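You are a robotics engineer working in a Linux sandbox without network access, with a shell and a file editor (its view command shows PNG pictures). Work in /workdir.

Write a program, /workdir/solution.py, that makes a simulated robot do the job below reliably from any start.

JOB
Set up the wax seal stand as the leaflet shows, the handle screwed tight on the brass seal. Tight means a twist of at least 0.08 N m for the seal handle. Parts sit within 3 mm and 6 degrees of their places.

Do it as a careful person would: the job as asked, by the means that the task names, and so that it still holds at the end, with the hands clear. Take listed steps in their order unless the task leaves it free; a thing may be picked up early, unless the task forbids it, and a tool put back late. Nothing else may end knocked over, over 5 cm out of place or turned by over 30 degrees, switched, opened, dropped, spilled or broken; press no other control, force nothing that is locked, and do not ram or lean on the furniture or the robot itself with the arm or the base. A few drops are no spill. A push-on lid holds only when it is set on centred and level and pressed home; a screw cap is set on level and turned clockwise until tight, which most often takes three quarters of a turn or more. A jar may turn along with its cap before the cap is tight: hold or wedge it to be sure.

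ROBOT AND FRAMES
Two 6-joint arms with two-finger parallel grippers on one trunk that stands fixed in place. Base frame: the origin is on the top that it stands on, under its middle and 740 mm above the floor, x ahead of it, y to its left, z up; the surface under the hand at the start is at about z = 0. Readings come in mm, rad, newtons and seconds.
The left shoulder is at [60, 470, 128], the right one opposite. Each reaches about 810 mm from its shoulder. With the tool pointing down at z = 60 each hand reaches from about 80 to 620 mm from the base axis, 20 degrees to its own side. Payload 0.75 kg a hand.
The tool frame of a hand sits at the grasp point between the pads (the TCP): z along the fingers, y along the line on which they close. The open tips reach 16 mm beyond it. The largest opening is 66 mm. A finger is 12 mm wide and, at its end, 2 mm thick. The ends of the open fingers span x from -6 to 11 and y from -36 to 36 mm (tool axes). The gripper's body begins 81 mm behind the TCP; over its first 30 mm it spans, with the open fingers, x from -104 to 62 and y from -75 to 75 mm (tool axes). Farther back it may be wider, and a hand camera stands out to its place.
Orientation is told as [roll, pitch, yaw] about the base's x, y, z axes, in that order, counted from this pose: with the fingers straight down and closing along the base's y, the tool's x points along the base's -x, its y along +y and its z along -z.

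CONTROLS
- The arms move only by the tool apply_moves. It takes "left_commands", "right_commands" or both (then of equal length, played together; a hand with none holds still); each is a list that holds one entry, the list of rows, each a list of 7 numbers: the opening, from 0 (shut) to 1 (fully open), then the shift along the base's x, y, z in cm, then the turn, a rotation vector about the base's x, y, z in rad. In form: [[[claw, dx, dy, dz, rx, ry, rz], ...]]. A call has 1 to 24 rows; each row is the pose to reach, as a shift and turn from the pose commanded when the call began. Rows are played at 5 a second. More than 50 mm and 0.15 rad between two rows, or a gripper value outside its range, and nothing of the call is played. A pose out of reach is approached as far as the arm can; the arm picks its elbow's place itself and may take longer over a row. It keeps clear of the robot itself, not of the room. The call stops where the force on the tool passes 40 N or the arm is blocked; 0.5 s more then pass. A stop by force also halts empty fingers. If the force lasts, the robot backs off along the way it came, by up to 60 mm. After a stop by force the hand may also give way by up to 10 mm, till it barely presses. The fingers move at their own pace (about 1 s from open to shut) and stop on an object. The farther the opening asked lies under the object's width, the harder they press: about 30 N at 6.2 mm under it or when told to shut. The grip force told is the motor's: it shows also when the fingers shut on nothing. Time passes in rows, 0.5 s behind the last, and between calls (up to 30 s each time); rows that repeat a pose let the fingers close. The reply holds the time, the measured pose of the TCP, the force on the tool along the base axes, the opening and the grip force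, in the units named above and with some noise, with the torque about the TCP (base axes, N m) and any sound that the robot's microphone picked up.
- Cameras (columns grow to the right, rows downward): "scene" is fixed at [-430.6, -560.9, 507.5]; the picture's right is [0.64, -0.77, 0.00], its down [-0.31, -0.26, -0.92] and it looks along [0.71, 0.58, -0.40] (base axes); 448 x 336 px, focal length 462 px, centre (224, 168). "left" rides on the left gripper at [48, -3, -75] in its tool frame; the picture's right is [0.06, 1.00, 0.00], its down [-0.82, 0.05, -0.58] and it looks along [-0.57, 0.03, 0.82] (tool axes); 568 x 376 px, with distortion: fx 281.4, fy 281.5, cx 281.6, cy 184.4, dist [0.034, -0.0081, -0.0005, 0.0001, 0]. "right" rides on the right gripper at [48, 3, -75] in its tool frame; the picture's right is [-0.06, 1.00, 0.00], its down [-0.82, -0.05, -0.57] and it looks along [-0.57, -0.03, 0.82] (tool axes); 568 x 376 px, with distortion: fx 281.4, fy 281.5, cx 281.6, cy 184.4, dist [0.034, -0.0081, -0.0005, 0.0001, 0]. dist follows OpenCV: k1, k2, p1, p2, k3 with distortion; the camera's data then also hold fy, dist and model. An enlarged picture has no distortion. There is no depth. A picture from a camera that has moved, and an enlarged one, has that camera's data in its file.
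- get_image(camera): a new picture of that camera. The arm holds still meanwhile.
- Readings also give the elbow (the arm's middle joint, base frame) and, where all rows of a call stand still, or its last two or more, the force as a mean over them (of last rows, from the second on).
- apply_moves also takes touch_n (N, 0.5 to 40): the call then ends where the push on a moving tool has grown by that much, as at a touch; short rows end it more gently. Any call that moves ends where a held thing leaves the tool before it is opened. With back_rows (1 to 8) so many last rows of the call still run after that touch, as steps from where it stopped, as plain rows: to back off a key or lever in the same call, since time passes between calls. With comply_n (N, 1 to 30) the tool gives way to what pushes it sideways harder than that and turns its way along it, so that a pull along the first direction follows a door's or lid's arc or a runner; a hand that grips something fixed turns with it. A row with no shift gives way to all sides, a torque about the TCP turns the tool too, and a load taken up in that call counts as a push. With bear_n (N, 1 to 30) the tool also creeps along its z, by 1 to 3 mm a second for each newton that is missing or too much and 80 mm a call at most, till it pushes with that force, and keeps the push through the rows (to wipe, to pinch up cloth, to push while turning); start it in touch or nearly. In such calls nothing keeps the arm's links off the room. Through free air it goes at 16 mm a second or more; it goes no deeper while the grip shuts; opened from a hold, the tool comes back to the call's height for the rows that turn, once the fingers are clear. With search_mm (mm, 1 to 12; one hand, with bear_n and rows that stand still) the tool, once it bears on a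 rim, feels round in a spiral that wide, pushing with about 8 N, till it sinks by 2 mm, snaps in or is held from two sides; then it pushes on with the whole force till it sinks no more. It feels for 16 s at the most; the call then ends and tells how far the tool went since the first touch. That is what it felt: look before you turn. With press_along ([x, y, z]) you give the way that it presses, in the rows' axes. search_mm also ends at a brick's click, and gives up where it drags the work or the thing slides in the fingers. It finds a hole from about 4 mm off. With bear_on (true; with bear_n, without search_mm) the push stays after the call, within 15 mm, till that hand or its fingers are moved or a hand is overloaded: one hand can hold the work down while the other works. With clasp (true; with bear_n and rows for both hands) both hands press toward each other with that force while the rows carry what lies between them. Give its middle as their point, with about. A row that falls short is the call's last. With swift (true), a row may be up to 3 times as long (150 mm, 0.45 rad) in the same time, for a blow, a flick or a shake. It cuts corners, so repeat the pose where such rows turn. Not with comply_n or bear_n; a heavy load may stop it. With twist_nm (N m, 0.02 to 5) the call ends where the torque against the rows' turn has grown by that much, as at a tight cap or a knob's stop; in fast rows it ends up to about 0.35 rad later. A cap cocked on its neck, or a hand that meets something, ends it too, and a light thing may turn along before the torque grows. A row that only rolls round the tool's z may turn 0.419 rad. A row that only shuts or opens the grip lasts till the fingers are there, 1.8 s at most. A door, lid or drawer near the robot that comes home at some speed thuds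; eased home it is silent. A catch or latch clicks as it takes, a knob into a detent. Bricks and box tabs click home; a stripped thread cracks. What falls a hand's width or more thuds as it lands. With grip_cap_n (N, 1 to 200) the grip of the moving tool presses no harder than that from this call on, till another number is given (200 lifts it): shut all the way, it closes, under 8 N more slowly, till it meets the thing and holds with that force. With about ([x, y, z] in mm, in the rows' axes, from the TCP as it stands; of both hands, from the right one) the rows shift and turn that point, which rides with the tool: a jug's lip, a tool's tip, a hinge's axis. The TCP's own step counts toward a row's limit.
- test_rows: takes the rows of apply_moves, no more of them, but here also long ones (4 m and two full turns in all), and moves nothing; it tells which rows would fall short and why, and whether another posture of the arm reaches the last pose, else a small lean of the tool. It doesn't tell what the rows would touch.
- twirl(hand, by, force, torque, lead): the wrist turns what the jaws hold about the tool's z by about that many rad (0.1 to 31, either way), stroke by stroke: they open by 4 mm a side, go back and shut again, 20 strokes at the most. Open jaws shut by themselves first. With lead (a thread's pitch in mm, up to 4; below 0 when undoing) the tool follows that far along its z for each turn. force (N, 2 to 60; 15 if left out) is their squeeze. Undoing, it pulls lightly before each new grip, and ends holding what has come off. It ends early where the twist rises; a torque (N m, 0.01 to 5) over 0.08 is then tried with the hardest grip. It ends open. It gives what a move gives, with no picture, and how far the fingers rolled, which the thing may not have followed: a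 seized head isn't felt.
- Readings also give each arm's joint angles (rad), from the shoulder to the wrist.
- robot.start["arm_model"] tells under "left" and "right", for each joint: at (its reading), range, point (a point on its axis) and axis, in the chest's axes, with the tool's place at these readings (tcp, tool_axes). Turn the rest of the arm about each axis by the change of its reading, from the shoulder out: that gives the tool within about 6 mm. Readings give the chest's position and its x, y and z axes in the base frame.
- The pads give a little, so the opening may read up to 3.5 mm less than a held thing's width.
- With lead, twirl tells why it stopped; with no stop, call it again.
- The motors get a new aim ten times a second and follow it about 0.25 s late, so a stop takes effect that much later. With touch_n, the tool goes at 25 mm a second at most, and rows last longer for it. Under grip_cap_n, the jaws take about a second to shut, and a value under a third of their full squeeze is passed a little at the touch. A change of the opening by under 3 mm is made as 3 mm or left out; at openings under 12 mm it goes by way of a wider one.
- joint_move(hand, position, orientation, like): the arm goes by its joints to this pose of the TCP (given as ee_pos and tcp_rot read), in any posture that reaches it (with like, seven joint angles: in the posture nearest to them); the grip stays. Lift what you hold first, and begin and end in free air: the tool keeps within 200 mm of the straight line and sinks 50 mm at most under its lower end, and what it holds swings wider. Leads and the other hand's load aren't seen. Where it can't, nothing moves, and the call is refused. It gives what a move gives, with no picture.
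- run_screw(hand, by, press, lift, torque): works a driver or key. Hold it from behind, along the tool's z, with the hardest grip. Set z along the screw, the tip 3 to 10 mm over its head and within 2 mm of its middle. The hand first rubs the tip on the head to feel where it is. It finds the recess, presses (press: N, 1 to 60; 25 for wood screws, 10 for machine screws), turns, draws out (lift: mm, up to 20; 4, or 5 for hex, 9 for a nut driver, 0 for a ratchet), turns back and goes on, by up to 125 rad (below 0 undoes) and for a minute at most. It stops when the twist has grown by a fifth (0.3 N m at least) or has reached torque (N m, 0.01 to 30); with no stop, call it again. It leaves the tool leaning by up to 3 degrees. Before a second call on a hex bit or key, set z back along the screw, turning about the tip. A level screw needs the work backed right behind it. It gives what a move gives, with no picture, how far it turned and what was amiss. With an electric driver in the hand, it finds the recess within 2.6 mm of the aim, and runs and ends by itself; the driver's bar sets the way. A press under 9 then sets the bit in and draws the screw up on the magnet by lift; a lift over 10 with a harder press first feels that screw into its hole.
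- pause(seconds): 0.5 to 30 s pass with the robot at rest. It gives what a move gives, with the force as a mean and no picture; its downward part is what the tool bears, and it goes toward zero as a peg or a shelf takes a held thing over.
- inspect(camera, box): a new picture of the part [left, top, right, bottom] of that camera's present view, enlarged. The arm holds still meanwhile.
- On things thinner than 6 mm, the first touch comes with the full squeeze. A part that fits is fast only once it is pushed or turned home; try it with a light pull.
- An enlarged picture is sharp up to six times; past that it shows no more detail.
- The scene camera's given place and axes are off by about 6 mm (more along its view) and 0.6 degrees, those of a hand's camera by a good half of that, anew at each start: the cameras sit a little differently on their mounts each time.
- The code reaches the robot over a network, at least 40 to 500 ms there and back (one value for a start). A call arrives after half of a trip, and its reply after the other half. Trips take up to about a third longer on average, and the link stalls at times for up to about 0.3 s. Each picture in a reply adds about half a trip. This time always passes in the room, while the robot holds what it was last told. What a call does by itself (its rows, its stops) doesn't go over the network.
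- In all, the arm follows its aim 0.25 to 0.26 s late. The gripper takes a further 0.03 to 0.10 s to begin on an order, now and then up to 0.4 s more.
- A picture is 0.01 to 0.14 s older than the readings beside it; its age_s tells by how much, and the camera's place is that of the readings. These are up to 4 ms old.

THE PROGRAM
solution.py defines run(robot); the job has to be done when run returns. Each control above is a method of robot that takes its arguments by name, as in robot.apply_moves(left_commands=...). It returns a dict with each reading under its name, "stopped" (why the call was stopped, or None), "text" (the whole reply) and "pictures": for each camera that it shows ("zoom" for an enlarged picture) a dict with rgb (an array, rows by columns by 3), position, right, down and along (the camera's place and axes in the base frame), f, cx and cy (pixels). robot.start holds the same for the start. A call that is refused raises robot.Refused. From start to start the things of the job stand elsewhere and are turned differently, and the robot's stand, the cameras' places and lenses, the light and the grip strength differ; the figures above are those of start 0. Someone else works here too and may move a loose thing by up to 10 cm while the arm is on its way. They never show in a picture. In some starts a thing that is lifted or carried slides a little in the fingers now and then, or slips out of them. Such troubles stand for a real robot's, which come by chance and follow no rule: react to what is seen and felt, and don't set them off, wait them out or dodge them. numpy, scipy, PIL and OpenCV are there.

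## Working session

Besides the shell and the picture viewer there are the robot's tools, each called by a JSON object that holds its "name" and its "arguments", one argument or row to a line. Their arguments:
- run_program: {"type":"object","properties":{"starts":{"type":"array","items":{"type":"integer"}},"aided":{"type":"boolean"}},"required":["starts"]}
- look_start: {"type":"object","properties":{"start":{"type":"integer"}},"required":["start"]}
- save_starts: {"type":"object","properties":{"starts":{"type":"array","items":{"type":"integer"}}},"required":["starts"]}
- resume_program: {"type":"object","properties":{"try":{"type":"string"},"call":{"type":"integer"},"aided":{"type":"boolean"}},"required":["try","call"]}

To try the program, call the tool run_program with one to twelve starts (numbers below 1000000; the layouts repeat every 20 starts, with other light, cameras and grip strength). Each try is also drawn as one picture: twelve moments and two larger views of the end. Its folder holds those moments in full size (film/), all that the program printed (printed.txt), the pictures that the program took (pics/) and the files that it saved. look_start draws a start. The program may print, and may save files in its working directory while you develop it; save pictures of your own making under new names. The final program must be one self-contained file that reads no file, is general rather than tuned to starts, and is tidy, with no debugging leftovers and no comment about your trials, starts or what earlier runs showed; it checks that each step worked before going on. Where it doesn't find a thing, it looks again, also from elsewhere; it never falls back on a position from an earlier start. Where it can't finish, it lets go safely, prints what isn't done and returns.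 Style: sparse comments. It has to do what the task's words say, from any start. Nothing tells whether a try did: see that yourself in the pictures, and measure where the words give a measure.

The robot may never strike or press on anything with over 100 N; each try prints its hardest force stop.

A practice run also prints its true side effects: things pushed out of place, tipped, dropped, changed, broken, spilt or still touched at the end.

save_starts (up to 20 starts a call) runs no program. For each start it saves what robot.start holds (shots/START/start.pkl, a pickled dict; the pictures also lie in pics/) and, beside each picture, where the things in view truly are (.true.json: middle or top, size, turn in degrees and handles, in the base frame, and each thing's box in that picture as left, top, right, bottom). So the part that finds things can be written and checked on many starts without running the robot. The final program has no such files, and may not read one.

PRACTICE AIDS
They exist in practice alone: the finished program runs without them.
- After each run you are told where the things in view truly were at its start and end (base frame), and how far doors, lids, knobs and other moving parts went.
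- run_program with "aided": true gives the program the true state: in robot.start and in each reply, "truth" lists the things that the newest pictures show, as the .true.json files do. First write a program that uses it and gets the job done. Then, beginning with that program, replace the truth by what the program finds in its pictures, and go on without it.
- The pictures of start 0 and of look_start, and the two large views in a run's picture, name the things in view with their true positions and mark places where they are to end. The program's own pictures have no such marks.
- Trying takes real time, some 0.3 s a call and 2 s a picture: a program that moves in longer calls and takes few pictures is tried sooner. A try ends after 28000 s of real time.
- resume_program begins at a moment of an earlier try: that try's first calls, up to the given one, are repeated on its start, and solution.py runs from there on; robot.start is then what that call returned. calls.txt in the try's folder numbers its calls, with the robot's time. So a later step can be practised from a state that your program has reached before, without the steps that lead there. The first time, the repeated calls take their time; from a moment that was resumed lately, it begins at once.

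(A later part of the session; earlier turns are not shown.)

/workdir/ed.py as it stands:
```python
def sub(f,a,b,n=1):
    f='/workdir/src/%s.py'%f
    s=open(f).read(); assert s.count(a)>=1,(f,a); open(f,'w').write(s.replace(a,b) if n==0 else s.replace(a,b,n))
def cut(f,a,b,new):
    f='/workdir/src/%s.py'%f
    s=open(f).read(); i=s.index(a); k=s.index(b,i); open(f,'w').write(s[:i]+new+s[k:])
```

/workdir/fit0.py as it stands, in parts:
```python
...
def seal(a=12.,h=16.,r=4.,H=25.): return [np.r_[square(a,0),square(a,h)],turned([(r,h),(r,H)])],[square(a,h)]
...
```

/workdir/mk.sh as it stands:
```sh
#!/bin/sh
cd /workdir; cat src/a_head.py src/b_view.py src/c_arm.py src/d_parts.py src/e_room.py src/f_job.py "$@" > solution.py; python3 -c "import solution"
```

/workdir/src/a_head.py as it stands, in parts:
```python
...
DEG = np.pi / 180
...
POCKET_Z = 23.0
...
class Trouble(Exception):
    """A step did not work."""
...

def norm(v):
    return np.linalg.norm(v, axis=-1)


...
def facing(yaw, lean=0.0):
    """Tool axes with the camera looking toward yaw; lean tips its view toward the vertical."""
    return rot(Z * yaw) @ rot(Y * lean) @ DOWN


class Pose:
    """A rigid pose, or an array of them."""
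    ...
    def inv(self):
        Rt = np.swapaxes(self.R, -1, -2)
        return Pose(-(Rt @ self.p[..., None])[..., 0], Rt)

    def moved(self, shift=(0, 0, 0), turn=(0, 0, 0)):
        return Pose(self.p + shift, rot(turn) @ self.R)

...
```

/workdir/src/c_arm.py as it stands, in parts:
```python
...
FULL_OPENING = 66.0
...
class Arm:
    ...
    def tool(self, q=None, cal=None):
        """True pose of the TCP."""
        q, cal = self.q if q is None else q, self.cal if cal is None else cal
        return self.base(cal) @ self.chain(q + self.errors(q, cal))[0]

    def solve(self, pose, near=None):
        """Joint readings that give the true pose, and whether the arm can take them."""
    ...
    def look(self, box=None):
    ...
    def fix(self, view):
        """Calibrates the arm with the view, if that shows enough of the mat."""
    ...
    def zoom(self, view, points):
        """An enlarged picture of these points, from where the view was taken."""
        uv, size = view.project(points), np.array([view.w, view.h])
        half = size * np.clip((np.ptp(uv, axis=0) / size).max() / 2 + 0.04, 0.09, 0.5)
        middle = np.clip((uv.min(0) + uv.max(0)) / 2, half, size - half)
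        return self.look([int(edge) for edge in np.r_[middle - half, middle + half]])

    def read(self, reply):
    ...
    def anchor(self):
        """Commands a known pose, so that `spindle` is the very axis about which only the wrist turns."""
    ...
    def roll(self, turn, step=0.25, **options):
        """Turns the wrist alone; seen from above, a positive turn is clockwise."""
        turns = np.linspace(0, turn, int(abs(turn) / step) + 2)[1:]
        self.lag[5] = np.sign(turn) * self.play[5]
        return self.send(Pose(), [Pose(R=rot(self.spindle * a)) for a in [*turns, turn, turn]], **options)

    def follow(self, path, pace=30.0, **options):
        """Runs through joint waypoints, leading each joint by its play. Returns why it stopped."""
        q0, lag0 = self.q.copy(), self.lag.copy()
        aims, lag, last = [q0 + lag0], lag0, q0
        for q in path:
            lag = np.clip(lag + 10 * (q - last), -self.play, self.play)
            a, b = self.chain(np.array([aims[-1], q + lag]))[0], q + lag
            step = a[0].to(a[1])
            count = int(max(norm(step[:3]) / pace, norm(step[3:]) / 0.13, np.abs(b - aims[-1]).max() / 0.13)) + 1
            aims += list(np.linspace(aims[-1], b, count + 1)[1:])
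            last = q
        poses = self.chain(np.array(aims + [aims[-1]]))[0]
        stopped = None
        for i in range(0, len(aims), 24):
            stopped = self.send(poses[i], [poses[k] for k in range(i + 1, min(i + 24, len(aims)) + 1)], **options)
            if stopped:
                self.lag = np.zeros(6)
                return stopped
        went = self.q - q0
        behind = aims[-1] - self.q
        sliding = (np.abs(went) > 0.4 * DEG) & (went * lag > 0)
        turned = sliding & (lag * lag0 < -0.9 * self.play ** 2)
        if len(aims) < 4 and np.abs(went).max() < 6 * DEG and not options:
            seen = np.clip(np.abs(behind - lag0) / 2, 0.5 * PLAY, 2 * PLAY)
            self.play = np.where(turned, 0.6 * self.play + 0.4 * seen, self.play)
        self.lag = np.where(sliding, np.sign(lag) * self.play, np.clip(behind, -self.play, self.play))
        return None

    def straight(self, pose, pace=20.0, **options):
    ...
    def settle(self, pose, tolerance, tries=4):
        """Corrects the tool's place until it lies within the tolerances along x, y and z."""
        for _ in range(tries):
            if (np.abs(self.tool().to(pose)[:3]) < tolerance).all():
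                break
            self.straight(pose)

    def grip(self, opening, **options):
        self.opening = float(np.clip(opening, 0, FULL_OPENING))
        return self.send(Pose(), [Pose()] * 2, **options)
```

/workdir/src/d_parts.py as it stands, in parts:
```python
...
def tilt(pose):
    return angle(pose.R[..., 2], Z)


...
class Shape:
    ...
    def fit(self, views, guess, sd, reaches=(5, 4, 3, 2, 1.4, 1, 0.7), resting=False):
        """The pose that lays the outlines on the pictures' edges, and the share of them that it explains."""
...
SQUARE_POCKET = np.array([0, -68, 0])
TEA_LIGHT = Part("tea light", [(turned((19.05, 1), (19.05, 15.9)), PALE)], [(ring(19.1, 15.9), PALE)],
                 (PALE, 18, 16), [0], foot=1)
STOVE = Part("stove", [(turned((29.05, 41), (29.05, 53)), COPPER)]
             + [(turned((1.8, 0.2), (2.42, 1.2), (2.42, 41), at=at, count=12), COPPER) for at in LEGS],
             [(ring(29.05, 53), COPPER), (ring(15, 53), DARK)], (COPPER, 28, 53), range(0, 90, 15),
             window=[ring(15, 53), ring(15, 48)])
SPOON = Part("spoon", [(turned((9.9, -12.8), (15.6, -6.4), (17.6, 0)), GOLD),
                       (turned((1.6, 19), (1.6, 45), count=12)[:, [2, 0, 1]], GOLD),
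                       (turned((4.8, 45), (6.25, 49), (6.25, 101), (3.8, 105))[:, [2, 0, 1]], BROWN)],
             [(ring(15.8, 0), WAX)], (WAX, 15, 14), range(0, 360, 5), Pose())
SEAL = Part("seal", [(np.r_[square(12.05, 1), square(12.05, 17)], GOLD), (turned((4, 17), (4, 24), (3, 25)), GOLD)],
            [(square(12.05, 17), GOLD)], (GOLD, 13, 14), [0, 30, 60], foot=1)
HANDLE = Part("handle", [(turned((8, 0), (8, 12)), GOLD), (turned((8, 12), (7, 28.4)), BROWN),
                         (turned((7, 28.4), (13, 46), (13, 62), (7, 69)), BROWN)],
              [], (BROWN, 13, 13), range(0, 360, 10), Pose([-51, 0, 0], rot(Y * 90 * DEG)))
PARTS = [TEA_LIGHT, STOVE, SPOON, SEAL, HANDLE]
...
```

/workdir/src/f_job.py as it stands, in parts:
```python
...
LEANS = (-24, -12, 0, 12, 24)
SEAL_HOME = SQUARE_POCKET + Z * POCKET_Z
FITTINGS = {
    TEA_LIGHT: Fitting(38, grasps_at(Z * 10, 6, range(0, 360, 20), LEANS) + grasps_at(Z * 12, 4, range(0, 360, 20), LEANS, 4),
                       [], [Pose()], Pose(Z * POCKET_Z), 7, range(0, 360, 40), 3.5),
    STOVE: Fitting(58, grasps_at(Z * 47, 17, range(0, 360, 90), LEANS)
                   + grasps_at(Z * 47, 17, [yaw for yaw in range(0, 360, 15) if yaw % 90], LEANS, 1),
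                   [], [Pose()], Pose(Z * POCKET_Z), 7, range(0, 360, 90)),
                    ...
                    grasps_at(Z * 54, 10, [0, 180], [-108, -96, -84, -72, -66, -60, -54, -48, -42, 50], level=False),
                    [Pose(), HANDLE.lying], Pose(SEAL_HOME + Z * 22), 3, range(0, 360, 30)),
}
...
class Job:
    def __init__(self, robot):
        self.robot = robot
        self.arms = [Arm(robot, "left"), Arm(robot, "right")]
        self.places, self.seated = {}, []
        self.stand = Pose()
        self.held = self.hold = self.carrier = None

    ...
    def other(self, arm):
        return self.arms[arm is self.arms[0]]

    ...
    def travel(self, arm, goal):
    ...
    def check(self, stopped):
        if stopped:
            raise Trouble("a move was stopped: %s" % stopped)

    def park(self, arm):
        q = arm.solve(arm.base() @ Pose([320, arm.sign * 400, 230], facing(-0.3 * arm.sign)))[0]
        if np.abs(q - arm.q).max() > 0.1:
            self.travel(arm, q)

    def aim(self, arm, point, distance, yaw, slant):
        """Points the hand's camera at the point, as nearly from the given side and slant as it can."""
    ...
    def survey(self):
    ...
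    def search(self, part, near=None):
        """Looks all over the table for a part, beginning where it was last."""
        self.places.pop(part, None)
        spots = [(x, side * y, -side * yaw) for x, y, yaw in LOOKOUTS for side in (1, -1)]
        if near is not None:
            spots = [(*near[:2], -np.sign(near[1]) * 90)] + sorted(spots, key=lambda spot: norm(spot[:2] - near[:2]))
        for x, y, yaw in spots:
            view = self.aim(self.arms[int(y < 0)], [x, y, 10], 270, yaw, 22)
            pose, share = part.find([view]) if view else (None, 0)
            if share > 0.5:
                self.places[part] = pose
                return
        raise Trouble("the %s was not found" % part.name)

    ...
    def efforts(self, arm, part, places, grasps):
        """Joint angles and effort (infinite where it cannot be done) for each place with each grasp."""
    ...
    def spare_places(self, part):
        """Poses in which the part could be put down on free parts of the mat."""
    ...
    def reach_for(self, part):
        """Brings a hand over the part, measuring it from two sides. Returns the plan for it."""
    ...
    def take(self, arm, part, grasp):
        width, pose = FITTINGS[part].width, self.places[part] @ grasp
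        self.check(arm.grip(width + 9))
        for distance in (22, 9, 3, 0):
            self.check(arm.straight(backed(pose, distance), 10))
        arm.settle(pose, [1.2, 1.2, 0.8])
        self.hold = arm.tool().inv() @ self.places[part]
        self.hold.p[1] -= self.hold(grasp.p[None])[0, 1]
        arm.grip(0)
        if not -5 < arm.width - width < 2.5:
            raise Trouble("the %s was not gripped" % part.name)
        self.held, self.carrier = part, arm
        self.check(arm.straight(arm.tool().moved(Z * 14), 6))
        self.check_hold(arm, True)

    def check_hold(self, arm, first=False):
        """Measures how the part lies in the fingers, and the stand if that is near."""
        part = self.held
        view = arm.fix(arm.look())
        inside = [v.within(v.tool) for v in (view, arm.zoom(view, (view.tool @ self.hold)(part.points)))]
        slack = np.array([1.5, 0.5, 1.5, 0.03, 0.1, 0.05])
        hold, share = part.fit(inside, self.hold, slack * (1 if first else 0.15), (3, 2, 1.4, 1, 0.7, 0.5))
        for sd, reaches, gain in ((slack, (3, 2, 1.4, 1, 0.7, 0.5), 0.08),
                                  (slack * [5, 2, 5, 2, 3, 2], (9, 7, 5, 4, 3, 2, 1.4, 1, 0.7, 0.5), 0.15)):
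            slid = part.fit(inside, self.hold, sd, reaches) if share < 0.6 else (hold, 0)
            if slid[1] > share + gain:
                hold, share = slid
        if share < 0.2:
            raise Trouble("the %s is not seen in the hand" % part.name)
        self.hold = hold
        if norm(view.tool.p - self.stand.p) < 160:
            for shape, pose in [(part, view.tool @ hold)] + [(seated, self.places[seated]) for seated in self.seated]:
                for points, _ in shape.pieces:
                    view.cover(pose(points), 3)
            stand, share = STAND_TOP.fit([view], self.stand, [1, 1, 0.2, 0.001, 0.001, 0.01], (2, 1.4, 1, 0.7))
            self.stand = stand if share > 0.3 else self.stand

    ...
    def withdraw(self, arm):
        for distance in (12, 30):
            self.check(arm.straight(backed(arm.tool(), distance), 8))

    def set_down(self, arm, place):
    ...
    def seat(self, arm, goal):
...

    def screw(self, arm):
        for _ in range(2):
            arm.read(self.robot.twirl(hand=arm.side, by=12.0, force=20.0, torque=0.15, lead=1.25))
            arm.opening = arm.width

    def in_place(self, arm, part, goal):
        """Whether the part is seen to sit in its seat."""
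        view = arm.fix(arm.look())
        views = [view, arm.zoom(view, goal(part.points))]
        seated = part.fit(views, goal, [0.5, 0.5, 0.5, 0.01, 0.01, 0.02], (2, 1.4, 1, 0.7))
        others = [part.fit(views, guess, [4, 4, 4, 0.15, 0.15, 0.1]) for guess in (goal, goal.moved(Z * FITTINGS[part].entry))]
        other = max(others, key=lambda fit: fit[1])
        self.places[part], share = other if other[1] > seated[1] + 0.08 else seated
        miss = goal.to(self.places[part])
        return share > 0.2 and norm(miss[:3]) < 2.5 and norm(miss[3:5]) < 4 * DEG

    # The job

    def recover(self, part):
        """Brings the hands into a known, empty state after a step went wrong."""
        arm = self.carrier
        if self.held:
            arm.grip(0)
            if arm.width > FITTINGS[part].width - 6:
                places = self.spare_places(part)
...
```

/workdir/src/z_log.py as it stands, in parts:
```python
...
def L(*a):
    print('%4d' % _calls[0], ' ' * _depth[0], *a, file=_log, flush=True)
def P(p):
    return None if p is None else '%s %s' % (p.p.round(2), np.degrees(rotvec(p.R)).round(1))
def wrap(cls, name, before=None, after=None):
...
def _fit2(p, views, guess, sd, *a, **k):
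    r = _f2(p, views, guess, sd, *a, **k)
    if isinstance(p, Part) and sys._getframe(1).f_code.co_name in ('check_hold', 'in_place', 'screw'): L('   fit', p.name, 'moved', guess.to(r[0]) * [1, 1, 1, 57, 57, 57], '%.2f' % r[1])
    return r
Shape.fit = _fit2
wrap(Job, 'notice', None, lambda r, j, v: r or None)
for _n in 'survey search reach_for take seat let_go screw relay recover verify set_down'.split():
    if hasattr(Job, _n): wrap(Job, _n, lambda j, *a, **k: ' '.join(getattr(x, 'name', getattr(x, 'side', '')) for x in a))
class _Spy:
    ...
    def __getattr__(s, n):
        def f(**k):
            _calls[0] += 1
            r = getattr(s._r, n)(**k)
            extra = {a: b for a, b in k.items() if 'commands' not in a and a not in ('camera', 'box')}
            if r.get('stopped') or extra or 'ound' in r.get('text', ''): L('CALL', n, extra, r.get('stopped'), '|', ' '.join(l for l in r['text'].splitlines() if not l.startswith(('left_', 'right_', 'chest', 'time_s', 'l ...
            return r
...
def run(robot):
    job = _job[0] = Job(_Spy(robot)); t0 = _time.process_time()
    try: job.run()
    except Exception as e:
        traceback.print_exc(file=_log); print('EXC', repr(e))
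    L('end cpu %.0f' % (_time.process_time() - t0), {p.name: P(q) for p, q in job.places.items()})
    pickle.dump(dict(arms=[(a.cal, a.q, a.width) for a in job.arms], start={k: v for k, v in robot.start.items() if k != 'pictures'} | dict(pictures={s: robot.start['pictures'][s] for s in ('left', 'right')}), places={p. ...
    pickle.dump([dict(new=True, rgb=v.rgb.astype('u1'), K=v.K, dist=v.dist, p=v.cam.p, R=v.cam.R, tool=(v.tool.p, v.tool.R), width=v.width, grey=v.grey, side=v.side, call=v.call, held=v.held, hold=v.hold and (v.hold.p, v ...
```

```bash
cd /workdir && for d in runs/021_*; do echo $d; grep -E "in_place|TROUBLE|Error" $d/log.txt| sed 's/  */ /g' | cut -c1-150; awk '/BACK/{f=1} f' $d/log.txt | grep -Ev "straight|grip ->|  fit|GRIP|end cpu" | sed 's/  */ /g; s/{.hand[^}]*}//; s/\[ /[/g' | cut -c1-120; done
```

```text
runs/021_start2
 40 seat TROUBLE a move was stopped: stopped in row 5 (right hand): the held thing left the tool; the commanded pose is now the measured one
 97 in_place -> True seal miss [ 0.52 0.06 -0.38 0.05 0.07 0.07]
 163 in_place -> True handle miss [ 0.31 0.26 -0.17 -0.12 -0.05 -0.08]
 289 in_place -> True handle miss [-0.25 0.32 -0.16 -0.12 -0. -0.1 ]
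 170 BACK [0.58 -69.18 111.87] [-170.3 57.2 0.1] q5 -1.252 w 38.2 [-0.8 1. 5. ] 0.0 t 221.5
 172 HANDLE [0.16 -67.33 44.97] [0. -0.1 -60.1] 0.61
 173 PRE [0.09 -67.62 102.3 ] [-170.4 57.3 -0.2] q5 -1.247 w 38.2 [0.7 1.7 5.3] 0.01 t 223.1
 175 POST [0.27 -67.62 101.13] [-0.1 179.9 -0.2] q5 1.244 w 24.3 [-1.7 -6. 2. ] 0.08 t 227.4
 177 BACK [-0.63 -67.41 99.68] [170.2 -57.5 -0. ] q5 -1.245 w 38.2 [-1.6 -5.4 2.5] -0.04 t 231.2
 179 HANDLE [0.1 -67.84 44.25] [-0. -0.1 -60.1] 0.63
 183 PRE [0.58 -67.54 101.87] [-170.3 57.7 0.5] q5 -1.249 w 38.2 [-0.4 0.9 -3.5] -0.03 t 235.7
 185 POST [-0.43 -67.86 102.39] [-0. -179.8 -0. ] q5 1.242 w 24.3 [-1.6 -1.7 -0.2] 0.07 t 240.1
 187 BACK [1.17 -68.25 103.16] [-170. 59. 0.1] q5 -1.234 w 38.2 [-0.5 1.5 -1.3] -0.05 t 243.8
 189 HANDLE [0.08 -67.99 43.61] [0. -0.3 -60.1] 0.66
 190 PRE [0.36 -67.82 100.32] [-169.8 58.6 0.2] q5 -1.236 w 38.2 [2.2 5.2 4.5] -0.02 t 245.4
 192 POST [-0.35 -68.35 100.03] [1.2 179.9 -0. ] q5 1.259 w 24.3 [-3.5 -12.3 -0.6] 0.11 t 249.8
 194 BACK [-1.04 -67.74 99.84] [-170.5 57.4 0. ] q5 -1.247 w 38.2 [1. 2. 3.2] -0.08 t 253.5
 196 HANDLE [-0.26 -67.87 43.36] [0. -0.2 -60.1] 0.63
 198 PRE [0.17 -67.76 100.69] [170.7 -57.1 -0.2] q5 -1.253 w 38.2 [0.7 3.4 5.4] 0.03 t 256.1
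 200 POST [-0.33 -67.96 99.7 ] [-0.3 -179.8 0. ] q5 1.246 w 24.3 [1.1 1. 3.2] 0.06 t 260.4
 202 BACK [-1.03 -68.36 98.92] [170.4 -57.7 -0.4] q5 -1.245 w 38.2 [0.4 2.1 2.8] 0.0 t 264.2
 204 HANDLE [-0.33 -68.18 42.86] [0. -0.2 -60.1] 0.64
 206 PRE [0.1 -68.33 99.19] [170.3 -58.4 0.2] q5 -1.236 w 38.2 [5.4 14.9 1.3] 0.01 t 266.8
 208 POST [-0.3 -68.65 99.18] [1.3 179.8 -0.1] q5 1.261 w 24.3 [3.5 8.7 -0.2] 0.03 t 271.1
 210 BACK [-1.1 -67.91 99.51] [-170.5 57.3 0.3] q5 -1.248 w 38.2 [0. 2. -4.4] -0.01 t 274.9
 212 HANDLE [0.21 -67.83 42.27] [-0. -0.2 -60.1] 0.64
 216 PRE [1.27 -68.22 98.36] [170.4 -57.3 0. ] q5 -1.252 w 38.2 [2. 7. -1.6] 0.01 t 279.6
 218 POST [-0.31 -67.75 98.85] [0.1 180. -0.2] q5 1.246 w 24.1 [0.4 1.7 0.9] 0.04 t 283.9
 220 BACK [-0.21 -67.54 100.03] [-170.6 57.4 -0.1] q5 -1.246 w 38.2 [1. 2.5 -2.4] -0.04 t 287.7
 222 HANDLE [0.24 -67.77 41.68] [0. -0.3 -60.1] 0.65
 222 PRE [-0.23 -67.51 100.1 ] [-170.6 57.5 -0.1] q5 -1.246 w 38.2 [1. 2.5 -2.4] -0.04 t 287.7
 224 POST [0.76 -67.49 101.01] [-0.2 180. 0.2] q5 1.239 w 24.3 [0.7 0.1 0.4] 0.06 t 292.9
 226 BACK [0.17 -67.1 101.8 ] [-170.2 58. 0. ] q5 -1.241 w 38.2 [0. -3.2 -3.7] -0.08 t 296.7
 228 HANDLE [-0.21 -67.66 41.21] [0. -0.2 -60. ] 0.64
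 229 PRE [-0.25 -67.6 97.47] [170.1 -57.8 -0.1] q5 -1.243 w 38.2 [1.4 1.8 5.6] 0.0 t 298.2
 231 POST [-0.92 -67.34 95.95] [0.5 180. -0.5] q5 1.252 w 24.3 [0.5 4.4 9.3] 0.04 t 302.6
 233 BACK [-0.42 -68.24 94.25] [170.2 -57.4 0.3] q5 -1.244 w 38.2 [-0.9 -3.7 1.3] 0.0 t 306.4
 235 HANDLE [-0.06 -67.9 40.81] [-0. -0.2 -60. ] 0.60
 239 PRE [0.41 -67.01 98.67] [-170.4 57.3 -0. ] q5 -1.250 w 38.2 [2.8 10.5 1.4] -0.05 t 310.9
 241 POST [1.77 -68.39 98.59] [0.5 180. 0.2] q5 1.243 w 24.5 [1. 1.7 -0.1] 0.09 t 315.2
 243 BACK [1.79 -67.47 99.09] [-169.9 58.2 0.3] q5 -1.245 w 38.4 [2.1 4.3 0.3] 0.0 t 319.0
 245 HANDLE [0.18 -67.48 40.36] [0. -0.2 -60. ] 0.65
 248 PRE [0.07 -67.31 98.63] [-170.2 58.5 0.1] q5 -1.236 w 38.4 [-0.9 -2.1 2.3] 0.04 t 322.6
 250 POST [0.04 -67.99 97.97] [134.3 -119.4 -0.2] q5 -0.448 w 24.5 [-0.6 0.7 5.4] 0.06 t 325.5
 252 BACK [0.64 -68.79 96.68] [170. -58. -0.2] q5 -1.245 w 38.4 [1. 4.4 4. ] -0.03 t 328.3
 254 HANDLE [0.13 -67.85 40.19] [0.1 -0.2 -60. ] 0.60
 256 PRE [-0.3 -67.46 96.52] [170.4 -58.1 0.2] q5 -1.238 w 38.4 [1.9 7.2 -1.9] 0.02 t 330.8
 258 TX 0.046 0.0040 0.07 [-0.72 -67.03 96.66] [3. 11.4 0.6]
 259 TX 0.093 0.0070 0.04 [-0.61 -67.03 96.55] [3. 11.6 1.1]
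 260 TX 0.142 0.0083 0.08 [-0.61 -67.03 96.55] [3.2 10.5 -0.4]
 261 TX 0.192 0.0077 0.03 [-0.6 -67.04 96.54] [2.9 11.2 0.1]
 262 TX 0.251 -0.0007 0.02 [-0.51 -67.04 96.74] [0.8 2.4 0.5]
 263 TX 0.287 0.0132 0.11 [-0.41 -67.12 96.85] [-0.6 -0.3 -0.7]
 264 TX 0.344 0.0062 0.04 [-0.41 -67.13 97.83] [-0.8 -6.8 -0.5]
 265 TX 0.392 0.0084 0.13 [-0.32 -67.13 98.14] [-1.3 -2.8 -0.8]
 266 TX 0.443 0.0070 0.11 [-0.22 -67.12 98.23] [1.7 5.2 0.1]
 267 TX 0.488 0.0121 0.09 [-0.22 -67.12 98.34] [1.8 4.1 -0.6]
 268 TX 0.542 0.0075 0.02 [-0.13 -67.01 98.55] [0.3 1.2 -0.1]
 269 TX 0.589 0.0106 0.09 [-0.03 -67.01 98.75] [1.2 3.8 -2.5]
 270 TX 0.642 0.0082 0.09 [-0.03 -67.11 98.84] [0.5 3.5 -3. ]
 271 TX 0.694 0.0060 0.05 [0.07 -67.11 99.04] [0.6 -2.3 -5.8]
 272 TX 0.738 0.0117 0.12 [0.17 -67.22 99.04] [2.1 5.4 -1.4]
 273 TX 0.792 0.0079 0.12 [0.28 -67.22 99.13] [0.3 -0.3 -4.8]
 274 TX 0.835 0.0145 0.14 [0.27 -67.21 99.14] [2.2 5.9 -2.3]
 275 TX 0.890 0.0098 0.13 [0.27 -67.22 99.23] [-0.2 0.1 -4.8]
 276 TX 0.942 0.0077 0.12 [0.37 -67.21 99.24] [0.1 -0.9 -5.3]
 277 TX 0.981 0.0192 0.21 [0.37 -67.31 99.23] [1.6 4.8 -2.1]
 278 TX 1.029 0.0207 0.22 [0.37 -67.31 99.34] [1.3 4.9 -1. ]
 279 TX 1.082 0.0180 0.21 [0.38 -67.33 99.32] [2.1 5.4 -1. ]
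 280 TX 1.131 0.0188 0.18 [0.47 -67.42 99.33] [2.2 5.2 -1.8]
 281 TX 1.173 0.0274 0.34 [0.47 -67.41 99.34] [2.5 4.8 -1.6]
 282 CALL pause {'seconds': 1.0} None | 
 282 TP 1.1726 0.33
 283 CALL pause {'seconds': 1.0} None | 
 283 TP 1.1727 0.36
 284 CALL pause {'seconds': 1.0} None | 
 284 TP 1.1748 0.36
 285 OPEN [0.17 -67.41 99.64] [-107.6 144.2 0.7] q5 -0.043 w 38.2 [0.4 -0.1 -3.2] 0.04 t 366.2
 289 in_place -> True handle miss [-0.25 0.32 -0.16 -0.12 -0. -0.1 ]
runs/021_start9
 105 in_place -> True seal miss [-0.26 -0.04 -0.54 0.06 -0.04 0.02]
 202 in_place -> True handle miss [-0.38 0.09 -0.39 -0.1 -0.07 -0.08]
 346 in_place -> True handle miss [-0.45 0.01 -0.28 -0.01 0.04 0.19]
 209 BACK [0.33 -67.48 108.32] [-169.5 60.3 -0. ] q5 -1.248 w 38.4 [1.5 0.8 4.2] -0.04 t 254.1
 211 HANDLE [0.14 -67.6 44.65] [-0.3 0.1 149.8] 0.62
 216 PRE [0. -68.28 101.49] [169.6 -60.1 -0. ] q5 -1.250 w 38.4 [-0.3 -1.5 -6.5] 0.01 t 259.6
 218 POST [-0.2 -67.87 102.71] [-2.5 -179.8 -0.2] q5 1.235 w 24.5 [0.3 1.1 -1.2] 0.07 t 264.0
 220 BACK [-0.5 -66.96 103.72] [-169.5 60.2 0.5] q5 -1.252 w 38.4 [1.4 4.4 -0.5] -0.03 t 267.7
 222 HANDLE [-0.09 -67.96 44.1 ] [-0.3 0.1 149.8] 0.61
 226 PRE [-0.86 -69.07 101.43] [169.3 -60.1 -0. ] q5 -1.248 w 38.4 [-3. -8. -1.] 0.01 t 272.2
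 228 POST [-2.05 -68.24 101.17] [-2.8 -179.6 0.3] q5 1.240 w 24.5 [0.5 4.7 5.6] -0.01 t 276.6
 230 BACK [0.04 -69.16 100.83] [169.2 -60.3 0. ] q5 -1.248 w 38.4 [0.8 0.9 3. ] 0.0 t 280.4
 232 HANDLE [0.14 -68.27 43.65] [-0.3 0.1 149.8] 0.62
 235 PRE [-0. -68.1 100.38] [169.5 -60.4 0. ] q5 -1.247 w 38.4 [3.4 10.7 -0.9] -0.03 t 283.9
 237 POST [-0.08 -68.88 99.38] [-3.2 -180. -0.3] q5 1.243 w 24.5 [2.3 7.3 -0.2] 0.08 t 288.2
 239 BACK [0.92 -69.69 99.44] [-169.1 60.9 -0.2] q5 -1.242 w 38.4 [2. 8.8 -1.1] -0.01 t 292.0
 241 HANDLE [0.01 -67.89 43.11] [-0.4 0. 149.8] 0.62
 245 PRE [-0.19 -67.18 99.19] [-169.2 61.1 0.1] q5 -1.238 w 38.4 [4.3 13.5 0.8] -0.01 t 296.4
 247 POST [0.8 -68.37 99.29] [-4. -179.9 -0. ] q5 1.250 w 24.5 [0.6 1. -0.2] 0.07 t 301.0
 249 BACK [0.81 -67.96 99.8 ] [-169. 61.3 0.3] q5 -1.241 w 38.4 [3.5 10.7 1.2] -0.05 t 304.7
 251 HANDLE [-0.02 -67.88 42.62] [-0.4 0.1 149.8] 0.62
 254 PRE [0.19 -67.86 99.8 ] [169.3 -61.1 0. ] q5 -1.238 w 38.4 [0. -1.7 0.6] -0.02 t 308.2
 256 POST [-0.01 -68.12 99.25] [-4.1 -179.6 0.1] q5 1.251 w 24.5 [-1.6 -3.6 1.2] 0.06 t 312.6
 258 BACK [0.69 -68.31 98.75] [169.2 -61. -0.4] q5 -1.245 w 38.4 [0. 3.7 2.8] -0.03 t 316.3
 260 HANDLE [0.06 -67.82 42.19] [-0.3 0.1 149.8] 0.65
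 261 PRE [-0.39 -68.02 98.7 ] [169.1 -61.1 0.1] q5 -1.236 w 38.4 [1.9 2.3 -2.2] 0.02 t 317.8
 263 POST [-0.78 -67.53 98.69] [3.6 179.9 -0.1] q5 1.254 w 24.5 [1.1 5.1 -0.1] 0.05 t 322.2
 265 BACK [-0.48 -67.93 98.98] [-169.6 60.2 -0.2] q5 -1.245 w 38.4 [1.2 6.7 1.5] 0.0 t 325.9
 267 HANDLE [-0.31 -68.3 41.72] [-0.3 0.1 149.8] 0.62
 267 PRE [-0.47 -67.91 98.91] [-169.6 60.2 -0.2] q5 -1.245 w 38.4 [1.2 6.7 1.5] 0.0 t 325.9
 269 POST [-0.98 -68.33 99.29] [2.7 179.8 -0.2] q5 1.246 w 24.5 [-1.9 -5.8 -0.6] 0.09 t 331.2
 271 BACK [-1.08 -68.01 99.51] [169.7 -60. 0.2] q5 -1.247 w 38.4 [3. 5.1 0.1] -0.01 t 334.9
 273 HANDLE [-0.05 -67.96 41.14] [-0.3 0.1 149.8] 0.58
 275 PRE [-0.02 -68.12 98.08] [169.5 -60.2 0.1] q5 -1.248 w 38.4 [-1.4 -2.7 0.5] 0.04 t 337.4
 277 POST [-0.73 -68.28 97.44] [-3.1 -179.6 0.3] q5 1.241 w 24.5 [-3.5 -7.2 -0.1] 0.09 t 341.8
 279 BACK [0.84 -69.7 97.11] [168.7 -60.8 0. ] q5 -1.242 w 38.4 [-0.5 -1.4 2.2] -0.03 t 345.7
 281 HANDLE [-0.04 -68.37 40.72] [-0.3 0.1 149.8] 0.59
 284 PRE [0.16 -68.4 97.62] [-168.9 61.1 -0.2] q5 -1.236 w 38.4 [5.2 14.6 0.9] 0.02 t 349.1
 286 POST [0.56 -68.77 97.84] [4.4 179.9 0.8] q5 1.255 w 24.5 [3.1 6.5 -0.1] 0.04 t 353.5
 288 BACK [0.25 -68.96 98.16] [-169. 60.9 0.3] q5 -1.243 w 38.4 [3.5 8.1 -1.6] -0.02 t 357.2
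 290 HANDLE [0.02 -68.02 40.18] [-0.3 0.2 149.7] 0.61
 294 PRE [-0.41 -67.56 97.39] [169.3 -61. -0.1] q5 -1.239 w 38.4 [2.1 6.3 -2.3] 0.04 t 361.7
 296 TX 0.048 0.0021 0.05 [-0.4 -67.86 96.99] [3.1 9.5 0. ]
 297 TX 0.097 0.0030 0.05 [-0.3 -67.85 97. ] [2.8 8.7 0.8]
 298 TX 0.147 0.0034 0.04 [-0.3 -67.86 96.99] [2.3 7.2 0.2]
 299 TX 0.196 0.0037 0.02 [-0.3 -67.96 97.08] [2.3 6.4 -0.5]
 300 TX 0.246 0.0035 0.0 [-0.3 -67.96 97.09] [1.4 5.7 -0.7]
 301 TX 0.300 0.0002 0.01 [-0.3 -67.97 97.08] [2.1 6.9 0.1]
 302 TX 0.347 0.0033 0.03 [-0.3 -67.97 97.07] [2.2 5.9 -0.6]
 303 TX 0.393 0.0065 0.09 [-0.3 -68.16 97.28] [-0.6 -2. 0.2]
 304 TX 0.446 0.0043 0.01 [-0.3 -68.16 97.28] [2.5 6.1 -0.1]
 305 TX 0.495 0.0046 0.03 [-0.3 -68.16 97.29] [2.8 6.4 0.8]
 306 TX 0.544 0.0059 -0.03 [-0.3 -68.25 97.38] [1.6 6.9 -1.2]
 307 TX 0.596 0.0038 -0.03 [-0.3 -68.26 97.37] [1.4 6.8 0.3]
 308 TX 0.647 0.0025 0.03 [-0.3 -68.26 97.38] [2.5 6.3 -0.6]
 309 TX 0.695 0.0048 0.09 [-0.21 -68.65 97.59] [-1. -1.5 0.6]
 310 TX 0.744 0.0064 0.01 [-0.21 -68.64 97.59] [2.5 6.9 -0.9]
 311 TX 0.796 0.0039 -0.02 [-0.21 -68.66 97.68] [3. 6.1 -0.2]
 312 TX 0.849 0.0010 0.02 [-0.2 -68.75 97.68] [1.9 5.7 -0.1]
 313 TX 0.890 0.0102 0.06 [-0.2 -68.74 97.69] [2.8 6.5 -0.1]
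 314 TX 0.941 0.0087 0.05 [-0.2 -68.75 97.68] [2.2 6.1 -0.5]
 315 TX 0.994 0.0057 0.02 [-0.21 -68.76 97.77] [0.7 2. 0. ]
 316 TX 1.036 0.0137 0.07 [-0.21 -68.84 97.79] [-0.7 -0.6 0.5]
 317 TX 1.092 0.0076 0.02 [-0.21 -68.84 97.79] [3.5 7.7 0.5]
 318 TX 1.144 0.0065 0.02 [-0.2 -68.84 97.68] [1.9 6.8 0.2]
 319 TX 1.196 0.0040 0.0 [-0.3 -68.95 97.78] [2.6 6.6 0. ]
 320 TX 1.238 0.0117 0.09 [-0.31 -69.13 97.89] [-0.8 -2.5 0. ]
 321 TX 1.289 0.0114 0.01 [-0.31 -69.24 97.89] [0.4 3.9 -0.3]
 322 TX 1.343 0.0068 0.03 [-0.31 -69.14 97.89] [1.9 8. 0.9]
 323 TX 1.394 0.0060 0.01 [-0.41 -69.13 97.9 ] [0.2 0.6 -1.3]
 324 TX 1.445 0.0048 0.03 [-0.4 -69.14 97.78] [2.5 5.1 0.3]
 325 TX 1.494 0.0058 0.03 [-0.5 -69.13 97.79] [2.6 7.7 1.5]
 326 TX 1.544 0.0059 0.06 [-0.5 -69.14 97.68] [2.3 7.1 1.3]
 327 TX 1.589 0.0107 0.06 [-0.5 -69.14 97.68] [0.9 3.8 -0.1]
 328 TX 1.634 0.0164 0.07 [-0.4 -69.13 97.7 ] [1.1 3.7 1.1]
 329 TX 1.682 0.0180 0.14 [-0.5 -69.14 97.69] [1.2 3.8 -0.6]
 330 TX 1.733 0.0173 0.11 [-0.5 -69.13 97.69] [1.5 2.3 0.1]
 331 TX 1.785 0.0150 0.16 [-0.6 -69.14 97.79] [0.1 1.9 -0.6]
 332 TX 1.834 0.0161 0.15 [-0.6 -69.04 97.78] [0.5 2.2 -0.1]
 333 TX 1.883 0.0171 0.19 [-0.6 -69.03 97.89] [1.6 4. 0. ]
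 334 TX 1.934 0.0160 0.14 [-0.59 -69.03 97.89] [0.9 4. 0.6]
 335 TX 1.977 0.0227 0.27 [-0.6 -69.12 98. ] [-2.8 -4.7 -0.4]
 336 TX 2.026 0.0235 0.25 [-0.5 -69.14 97.98] [1.2 3.7 0.2]
 337 TX 2.078 0.0220 0.27 [-0.5 -69.04 97.98] [1.5 3.5 1.2]
 338 TX 2.119 0.0308 0.33 [-0.5 -69.03 98.09] [1.4 3.9 -0.6]
 339 CALL pause {'seconds': 1.0} None | 
 339 TP 2.1192 0.39
 340 CALL pause {'seconds': 1.0} None | 
 340 TP 2.1206 0.33
 341 CALL pause {'seconds': 1.0} None | 
 341 TP 2.1226 0.36
 342 OPEN [-0.5 -69.03 98.29] [27.3 -177.8 -0.7] q5 0.901 w 38.4 [-2.1 -3.8 -2.7] 0.05 t 419.1
 346 in_place -> True handle miss [-0.45 0.01 -0.28 -0.01 0.04 0.19]
```

```bash
cd /workdir && cp -r src old/src3 && python3 - <<'E'
from ed import *
cut('f_job','    def screw(self, arm):','    def in_place(','''    def tighten(self):
        """Screws the handle down stroke by stroke, until the wrist feels it tight."""
        fitting, here = FITTINGS[HANDLE], Pose.stack([self.places[HANDLE]])
        arm = min(self.arms, key=lambda arm: self.efforts(arm, HANDLE, here, fitting.grasps[:fitting.seating])[1].min())

        def over(height):
            sight = arm.tool().R @ -X
            return Pose(self.places[HANDLE].p + Z * height, facing(np.arctan2(sight[1], sight[0])))

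        self.park(self.other(arm))
        self.check(arm.grip(fitting.width + 12))
        start = arm.solve(over(120))[0]
        self.travel(arm, np.r_[start[:5], -STROKE / 2])
        self.check(arm.anchor())
        self.check(arm.straight(over(105)))
        self.measure_handle(arm)
        for height in (90, 70, 57):
            self.check(arm.straight(over(height), 10))
        frictions = [0.04]
        for stroke in range(18):
            to_go = self.measure_handle(arm)
            arm.settle(over(57), [0.5, 0.5, 2.5])
            self.close_on(arm, HANDLE)
            if stroke > 1 and to_go > THREAD - 0.5:
                self.check(arm.straight(arm.tool().moved(-Z)))
            if to_go > 1:
                arm.roll(STROKE, twist_nm=0.25)
            while to_go <= 1 and arm.q[5] < STROKE / 2 and not self.tight:
                self.check(arm.roll(0.1))
                self.tight = arm.bears_twist(np.mean(frictions) + TIGHT) and to_go < 0.9
            self.check(arm.grip(fitting.width + 12))
            if self.tight:
                self.seated[HANDLE] = self.seated[HANDLE].moved(-Z * THREAD)
                return self.check(arm.straight(over(115), 8))
            self.check(arm.roll(-STROKE / 2 - arm.q[5], 0.35))
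            frictions.append(-arm.twist)
        raise Trouble("the handle did not get tight")

    def measure_handle(self, arm):
        """How far the handle, standing on the stud, is still above the seal."""
        view = arm.fix(arm.look())
        views = [view, arm.zoom(view, self.places[HANDLE](HANDLE.points))]
        pose, share = HANDLE.fit(views, self.places[HANDLE], [2, 2, 2, 0.03, 0.03, 0.01], (3, 2, 1.4, 1, 0.7, 0.5))
        miss = pose.p - self.seated[HANDLE].p
        if share < 0.25 or norm(miss[:2]) > 4 or tilt(pose) > 8 * DEG:
            raise Trouble("the handle does not stand on the seal")
        self.places[HANDLE] = pose
        return miss[2] + THREAD

''')
sub('c_arm','''    def follow(self, path''','''    def bears_twist(self, least):
        """Whether the wrist keeps up at least this torque, taken over several readings."""
        twists = [self.twist]
        while len(twists) < 4 and np.mean(twists) > least:
            self.read(self.robot.pause(seconds=0.5))
            twists.append(self.twist)
        return np.mean(twists) > least

    def follow(self, path''')
sub('f_job','''SEAL_HOME = SQUARE_POCKET + Z * POCKET_Z
''','''SEAL_HOME = SQUARE_POCKET + Z * POCKET_Z
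# The thread's length, the turn of one stroke, and the twist aimed at beyond the wrist's friction.
THREAD, STROKE, TIGHT = 5.0, 2.5, 0.15
''')
sub('f_job','Pose(SEAL_HOME + Z * 22), 3,','Pose(SEAL_HOME + Z * (17 + THREAD)), 3,')
sub('f_job','''        self.places, self.seated = {}, []
        self.stand = Pose()
''','''        self.places, self.seated, self.tight = {}, {}, False
        self.stand = Pose()
''')
sub('f_job','''        arm.grip(0)
        if not -5 < arm.width - width < 2.5:
            raise Trouble("the %s was not gripped" % part.name)
        self.held, self.carrier = part, arm
''','''        self.close_on(arm, part)
        self.held, self.carrier = part, arm
''')
sub('f_job','''    def check_hold(self''','''    def close_on(self, arm, part):
        arm.grip(0)
        if not -5 < arm.width - FITTINGS[part].width < 2.5:
            raise Trouble("the %s was not gripped" % part.name)

    def check_hold(self''')
s=open('src/f_job.py').read(); s=s[:s.index('    # The job')]
s+='''    def review(self):
        """Looks at the topmost seated parts again, and takes those that have moved for loose."""
        for stack in ((SPOON, STOVE, TEA_LIGHT), (HANDLE, SEAL)):
            for part in [part for part in stack if part in self.seated]:
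                goal = self.places[part] if part is HANDLE else self.seated[part]
                middle = goal(part.middle[None])[0]
                arm = self.arms[int(part is HANDLE or part is SEAL)]
                if any(self.aim(arm, middle, 190, yaw, 30) and self.in_place(arm, part, goal) for yaw in (0, 60, -60)):
                    break
                del self.seated[part]
                self.tight &= part is not HANDLE

    # The job

    def move(self, part):
        """Seats the part, or puts it down where it can be taken for that."""
        arm, grasp, place, final = self.reach_for(part)
        self.take(arm, part, grasp)
        if not final:
            return self.set_down(arm, place)
        self.seat(arm, place)
        if self.in_place(arm, part, place):
            self.seated[part] = place

    def empty_hands(self):
        """Puts down what is held and frees the fingers. Returns the part that was lost, if any."""
        arm, part = self.carrier, self.held
        if part:
            arm.grip(0)
            if arm.width > FITTINGS[part].width - 6:
                places = self.spare_places(part)
                effort = self.efforts(arm, part, places, Pose.stack([self.hold.inv()]))[1][:, 0]
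                self.check(arm.straight(arm.tool().moved(Z * 15), 8))
                return self.set_down(arm, places[np.argmin(effort + norm(places.p - arm.tool().p) / 100)])
            self.held = None
            self.places[part] = arm.tool() @ self.hold
            self.check(arm.straight(arm.tool().moved(Z * 25), 8))
            arm.grip(FULL_OPENING)
            return part
        for arm in self.arms:
            if arm.opening < FULL_OPENING:
                arm.grip(max(arm.opening, arm.width + 9 * (arm.opening == 0)))
                self.withdraw(arm)
        return None

    def undone(self):
        steps = ["the %s is not in its place" % part.name for part in PARTS if part not in self.seated]
        return steps + ["the handle is not screwed tight"] * (not self.tight)

    def run(self):
        self.survey()
        setbacks, failed = 0, False
        for _ in range(40):
            try:
                if failed:
                    lost = self.empty_hands()
                    near = lost and self.places.pop(lost).p
                    self.review()
                    if lost:
                        self.search(lost, near)
                    failed = False
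                loose = [part for part in PARTS if part not in self.seated]
                if loose:
                    self.move(loose[0])
                    continue
                if not self.tight:
                    self.tighten()
                self.review()
                if not self.undone():
                    return
            except (Trouble, self.robot.Refused) as trouble:
                setbacks, failed = setbacks + (5 if isinstance(trouble, Lost) else 1), True
                if setbacks > 14:
                    raise

    def leave(self):
        with suppress(Trouble, self.robot.Refused):
            self.empty_hands()
        for arm in self.arms:
            with suppress(Trouble, self.robot.Refused):
                self.park(arm)


def run(robot):
    job = Job(robot)
    try:
        job.run()
    except (Trouble, robot.Refused) as trouble:
        print("Stopped: %s." % trouble)
    job.leave()
    print("Not done: %s." % "; ".join(job.undone()) if job.undone() else "Done.")
'''
open('src/f_job.py','w').write(s)
sub('f_job','''        raise Trouble("the %s was not found" % part.name)''','''        raise Lost("the %s was not found" % part.name)''')
sub('a_head','''def norm(v):''','''class Lost(Trouble):
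    """A part was looked for all over, in vain."""


def norm(v):''')
sub('z_log',"'survey search reach_for take seat let_go screw relay recover verify set_down'","'survey search reach_for take seat let_go tighten empty_hands review set_down move leave'")
sub('z_log',"wrap(Job, 'notice'","""wrap(Job, 'measure_handle', None, lambda r, j, a: '%.2f %s tool %s' % (r, P(j.places[HANDLE]), a.tool().p))
wrap(Arm, 'bears_twist', None, lambda r, a, least: '%s least %.3f twist %.2f q5 %.2f' % (r, least, a.twist, a.q[5]) if a.twist > .12 or r else None)
wrap(Job, 'notice'""")
sub('z_log',"if r.get('stopped') or extra or 'ound'","if r.get('stopped') or 'ound'")
sub('z_log','''    except Exception as e:
        traceback.print_exc(file=_log); print('EXC', repr(e))
''','''    except Exception as e:
        traceback.print_exc(file=_log); print('EXC', repr(e))
    try: job.leave()
    except Exception as e:
        traceback.print_exc(file=_log); print('EXC2', repr(e))
    if job.undone(): print(job.undone())
    L('UNDONE', job.undone())
''')
sub('z_log',"'screw')): L('   fit'","'measure_handle')): L('   fit'") if "'screw')): L('   fit'" in open('src/z_log.py').read() else sub('z_log',"'in_place', 'screw')","'in_place', 'measure_handle')")
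E
./mk.sh src/z_log.py
```

```text
(no output)
```

{"name": "run_program", "arguments": {
  "starts": [0,1,3,4,5,7,8,10]
}}

```text
start 0: the program ran to its end; ended at 823 s after 395 calls; force stops 0; side effects: none; picture: runs/022_start0/film.png
truly, at the start (base frame, mm): tea light middle [281.0, -31.0, 15.0], turned 124.0 degrees; wax stove middle [317.0, -195.0, 35.0], turned -108.0 degrees; melting spoon middle [261.0, 190.0, 11.0], turned 158.0 degrees; brass seal middle [103.0, -192.0, 21.0], turned 160.0 degrees; seal handle middle [158.0, -219.0, 20.0], turned 135.0 degrees; wax seal stand leaflet middle [481.0, -130.0, 133.0], turned -92.0 degrees; marble stand middle [195.0, -75.0, 47.0], turned -90.0 degrees; wax seal board middle [215.0, -75.0, 10.0], turned -90.0 degrees; jute twine middle [530.0, -505.0, 37.0], turned 90.0 degrees
truly, at the end (base frame, mm): tea light middle [196.0, -74.0, 30.0], turned -122.0 degrees; wax stove middle [196.0, -74.0, 50.0], turned -90.0 degrees; melting spoon middle [195.0, -30.0, 80.0], turned -90.0 degrees; brass seal middle [103.0, -191.0, 21.0], turned 160.0 degrees; seal handle middle [157.0, -220.0, 20.0], turned -165.0 degrees; envelope pack middle [520.0, 415.0, 10.0], turned -83.0 degrees; wax seal stand leaflet middle [481.0, -130.0, 133.0], turned -92.0 degrees; marble stand middle [195.0, -74.0, 47.0], turned -90.0 degrees; wax seal board middle [215.0, -74.0, 10.0], turned -90.0 degrees
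EXC Refused('row 1 steps farther than a row can; nothing moved')
['the seal is not in its place', 'the handle is not in its place', 'the handle is not screwed tight']

start 1: the program ran to its end; ended at 561 s after 318 calls; force stops 0; side effects: none; picture: runs/022_start1/film.png
truly, at the start (base frame, mm): tea light middle [334.0, 185.0, 15.0], turned -46.0 degrees; wax stove middle [357.0, 35.0, 35.0], turned -45.0 degrees; melting spoon middle [170.0, 222.0, 14.0], turned 7.0 degrees; brass seal middle [132.0, -231.0, 17.0], turned -123.0 degrees; seal handle middle [226.0, -133.0, 20.0], turned -179.0 degrees; wax seal stand leaflet middle [526.0, -28.0, 133.0], turned -89.0 degrees; marble stand middle [245.0, 25.0, 47.0], turned -90.0 degrees; wax seal board middle [265.0, 25.0, 10.0], turned -90.0 degrees; jute twine middle [580.0, -405.0, 37.0], turned 90.0 degrees; envelope pack middle [570.0, 515.0, 10.0], turned -83.0 degrees
truly, at the end (base frame, mm): tea light middle [246.0, 25.0, 30.0], turned -85.0 degrees; wax stove middle [245.0, 26.0, 50.0], turned -90.0 degrees; melting spoon middle [245.0, 69.0, 80.0], turned -90.0 degrees; brass seal middle [245.0, -43.0, 36.0], turned -180.0 degrees; seal handle middle [261.0, -180.0, 20.0], turned -150.0 degrees; marble stand middle [245.0, 25.0, 47.0], turned -90.0 degrees; wax seal board middle [265.0, 25.0, 10.0], turned -90.0 degrees; wax seal stand leaflet middle [526.0, -28.0, 133.0], turned -89.0 degrees; jute twine middle [580.0, -405.0, 37.0], turned 90.0 degrees
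EXC Refused('row 1 steps farther than a row can; nothing moved')
['the handle is not in its place', 'the handle is not screwed tight']

start 3: the program ran to its end; ended at 634 s after 284 calls; force stops 0; side effects: none; picture: runs/022_start3/film.png
truly, at the start (base frame, mm): tea light middle [290.0, 8.0, 15.0], turned -75.0 degrees; wax stove middle [281.0, -138.0, 35.0], turned 162.0 degrees; melting spoon middle [241.0, 254.0, 15.0], turned 14.0 degrees; brass seal middle [125.0, -185.0, 21.0], turned -173.0 degrees; seal handle middle [300.0, -233.0, 17.0], turned -90.0 degrees; wax seal stand leaflet middle [480.0, 91.0, 133.0], turned -86.0 degrees; marble stand middle [195.0, 25.0, 47.0], turned -90.0 degrees; wax seal board middle [215.0, 25.0, 10.0], turned -90.0 degrees; jute twine middle [530.0, -405.0, 37.0], turned 90.0 degrees
truly, at the end (base frame, mm): tea light middle [194.0, 25.0, 30.0], turned -74.0 degrees; wax stove middle [281.0, -138.0, 35.0], turned 162.0 degrees; melting spoon middle [241.0, 254.0, 15.0], turned 14.0 degrees; brass seal middle [125.0, -185.0, 21.0], turned -173.0 degrees; seal handle middle [300.0, -233.0, 17.0], turned -90.0 degrees; jute twine middle [530.0, -405.0, 37.0], turned 90.0 degrees; envelope pack middle [520.0, 515.0, 10.0], turned -83.0 degrees; wax seal stand leaflet middle [480.0, 91.0, 133.0], turned -86.0 degrees; marble stand middle [195.0, 25.0, 47.0], turned -90.0 degrees
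EXC Refused('row 1 steps farther than a row can; nothing moved')
['the stove is not in its place', 'the spoon is not in its place', 'the seal is not in its place', 'the handle is not in its place', 'the handle is not screwed tight']

start 4: the program ran to its end; ended at 951 s after 486 calls; force stops 0; side effects: none; picture: runs/022_start4/film.png
truly, at the start (base frame, mm): tea light middle [256.0, 159.0, 15.0], turned -71.0 degrees; wax stove middle [357.0, -197.0, 35.0], turned 124.0 degrees; melting spoon middle [140.0, 169.0, 12.0], turned -74.0 degrees; brass seal middle [151.0, -242.0, 21.0], turned 65.0 degrees; seal handle middle [161.0, -193.0, 19.0], turned -178.0 degrees; marble stand middle [245.0, -25.0, 47.0], turned -90.0 degrees; wax seal board middle [265.0, -25.0, 10.0], turned -90.0 degrees; wax seal stand leaflet middle [524.0, 43.0, 133.0], turned -87.0 degrees; jute twine middle [580.0, -455.0, 37.0], turned 90.0 degrees
truly, at the end (base frame, mm): tea light middle [245.0, -25.0, 30.0], turned -73.0 degrees; wax stove middle [245.0, -25.0, 50.0], turned 180.0 degrees; melting spoon middle [245.0, 19.0, 80.0], turned -90.0 degrees; brass seal middle [245.0, -93.0, 36.0], turned 88.0 degrees; seal handle middle [245.0, -93.0, 75.0], turned 128.0 degrees; jute twine middle [580.0, -455.0, 37.0], turned 90.0 degrees; wax seal stand leaflet middle [524.0, 43.0, 133.0], turned -87.0 degrees; marble stand middle [245.0, -25.0, 47.0], turned -90.0 degrees; wax seal board middle [265.0, -25.0, 10.0], turned -90.0 degrees

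start 5: the program ran to its end; ended at 134 s after 85 calls; force stops 0; side effects: none; picture: runs/022_start5/film.png
truly, at the start (base frame, mm): tea light middle [327.0, 71.0, 15.0], turned 165.0 degrees; wax stove middle [359.0, -58.0, 35.0], turned 161.0 degrees; melting spoon middle [198.0, 142.0, 15.0], turned 180.0 degrees; brass seal middle [232.0, -211.0, 21.0], turned -25.0 degrees; seal handle middle [285.0, -343.0, 17.0], turned -84.0 degrees; marble stand middle [245.0, -75.0, 47.0], turned -90.0 degrees; wax seal board middle [265.0, -75.0, 10.0], turned -90.0 degrees; wax seal stand leaflet middle [541.0, -165.0, 133.0], turned -97.0 degrees; jute twine middle [580.0, -505.0, 37.0], turned 90.0 degrees
truly, at the end (base frame, mm): tea light middle [245.0, -75.0, 30.0], turned 164.0 degrees; wax stove middle [359.0, -58.0, 35.0], turned 161.0 degrees; melting spoon middle [198.0, 142.0, 15.0], turned 180.0 degrees; brass seal middle [232.0, -211.0, 21.0], turned -25.0 degrees; seal handle middle [285.0, -343.0, 17.0], turned -84.0 degrees; marble stand middle [245.0, -75.0, 47.0], turned -90.0 degrees; wax seal board middle [265.0, -75.0, 10.0], turned -90.0 degrees; wax seal stand leaflet middle [541.0, -165.0, 133.0], turned -97.0 degrees; jute twine middle [580.0, -505.0, 37.0], turned 90.0 degrees
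EXC Trouble('a pose is out of reach')
['the stove is not in its place', 'the spoon is not in its place', 'the seal is not in its place', 'the handle is not in its place', 'the handle is not screwed tight']

start 7: the simulator could not run this start; take another

start 8: the simulator could not run this start; take another

start 10: the simulator could not run this start; take another
```

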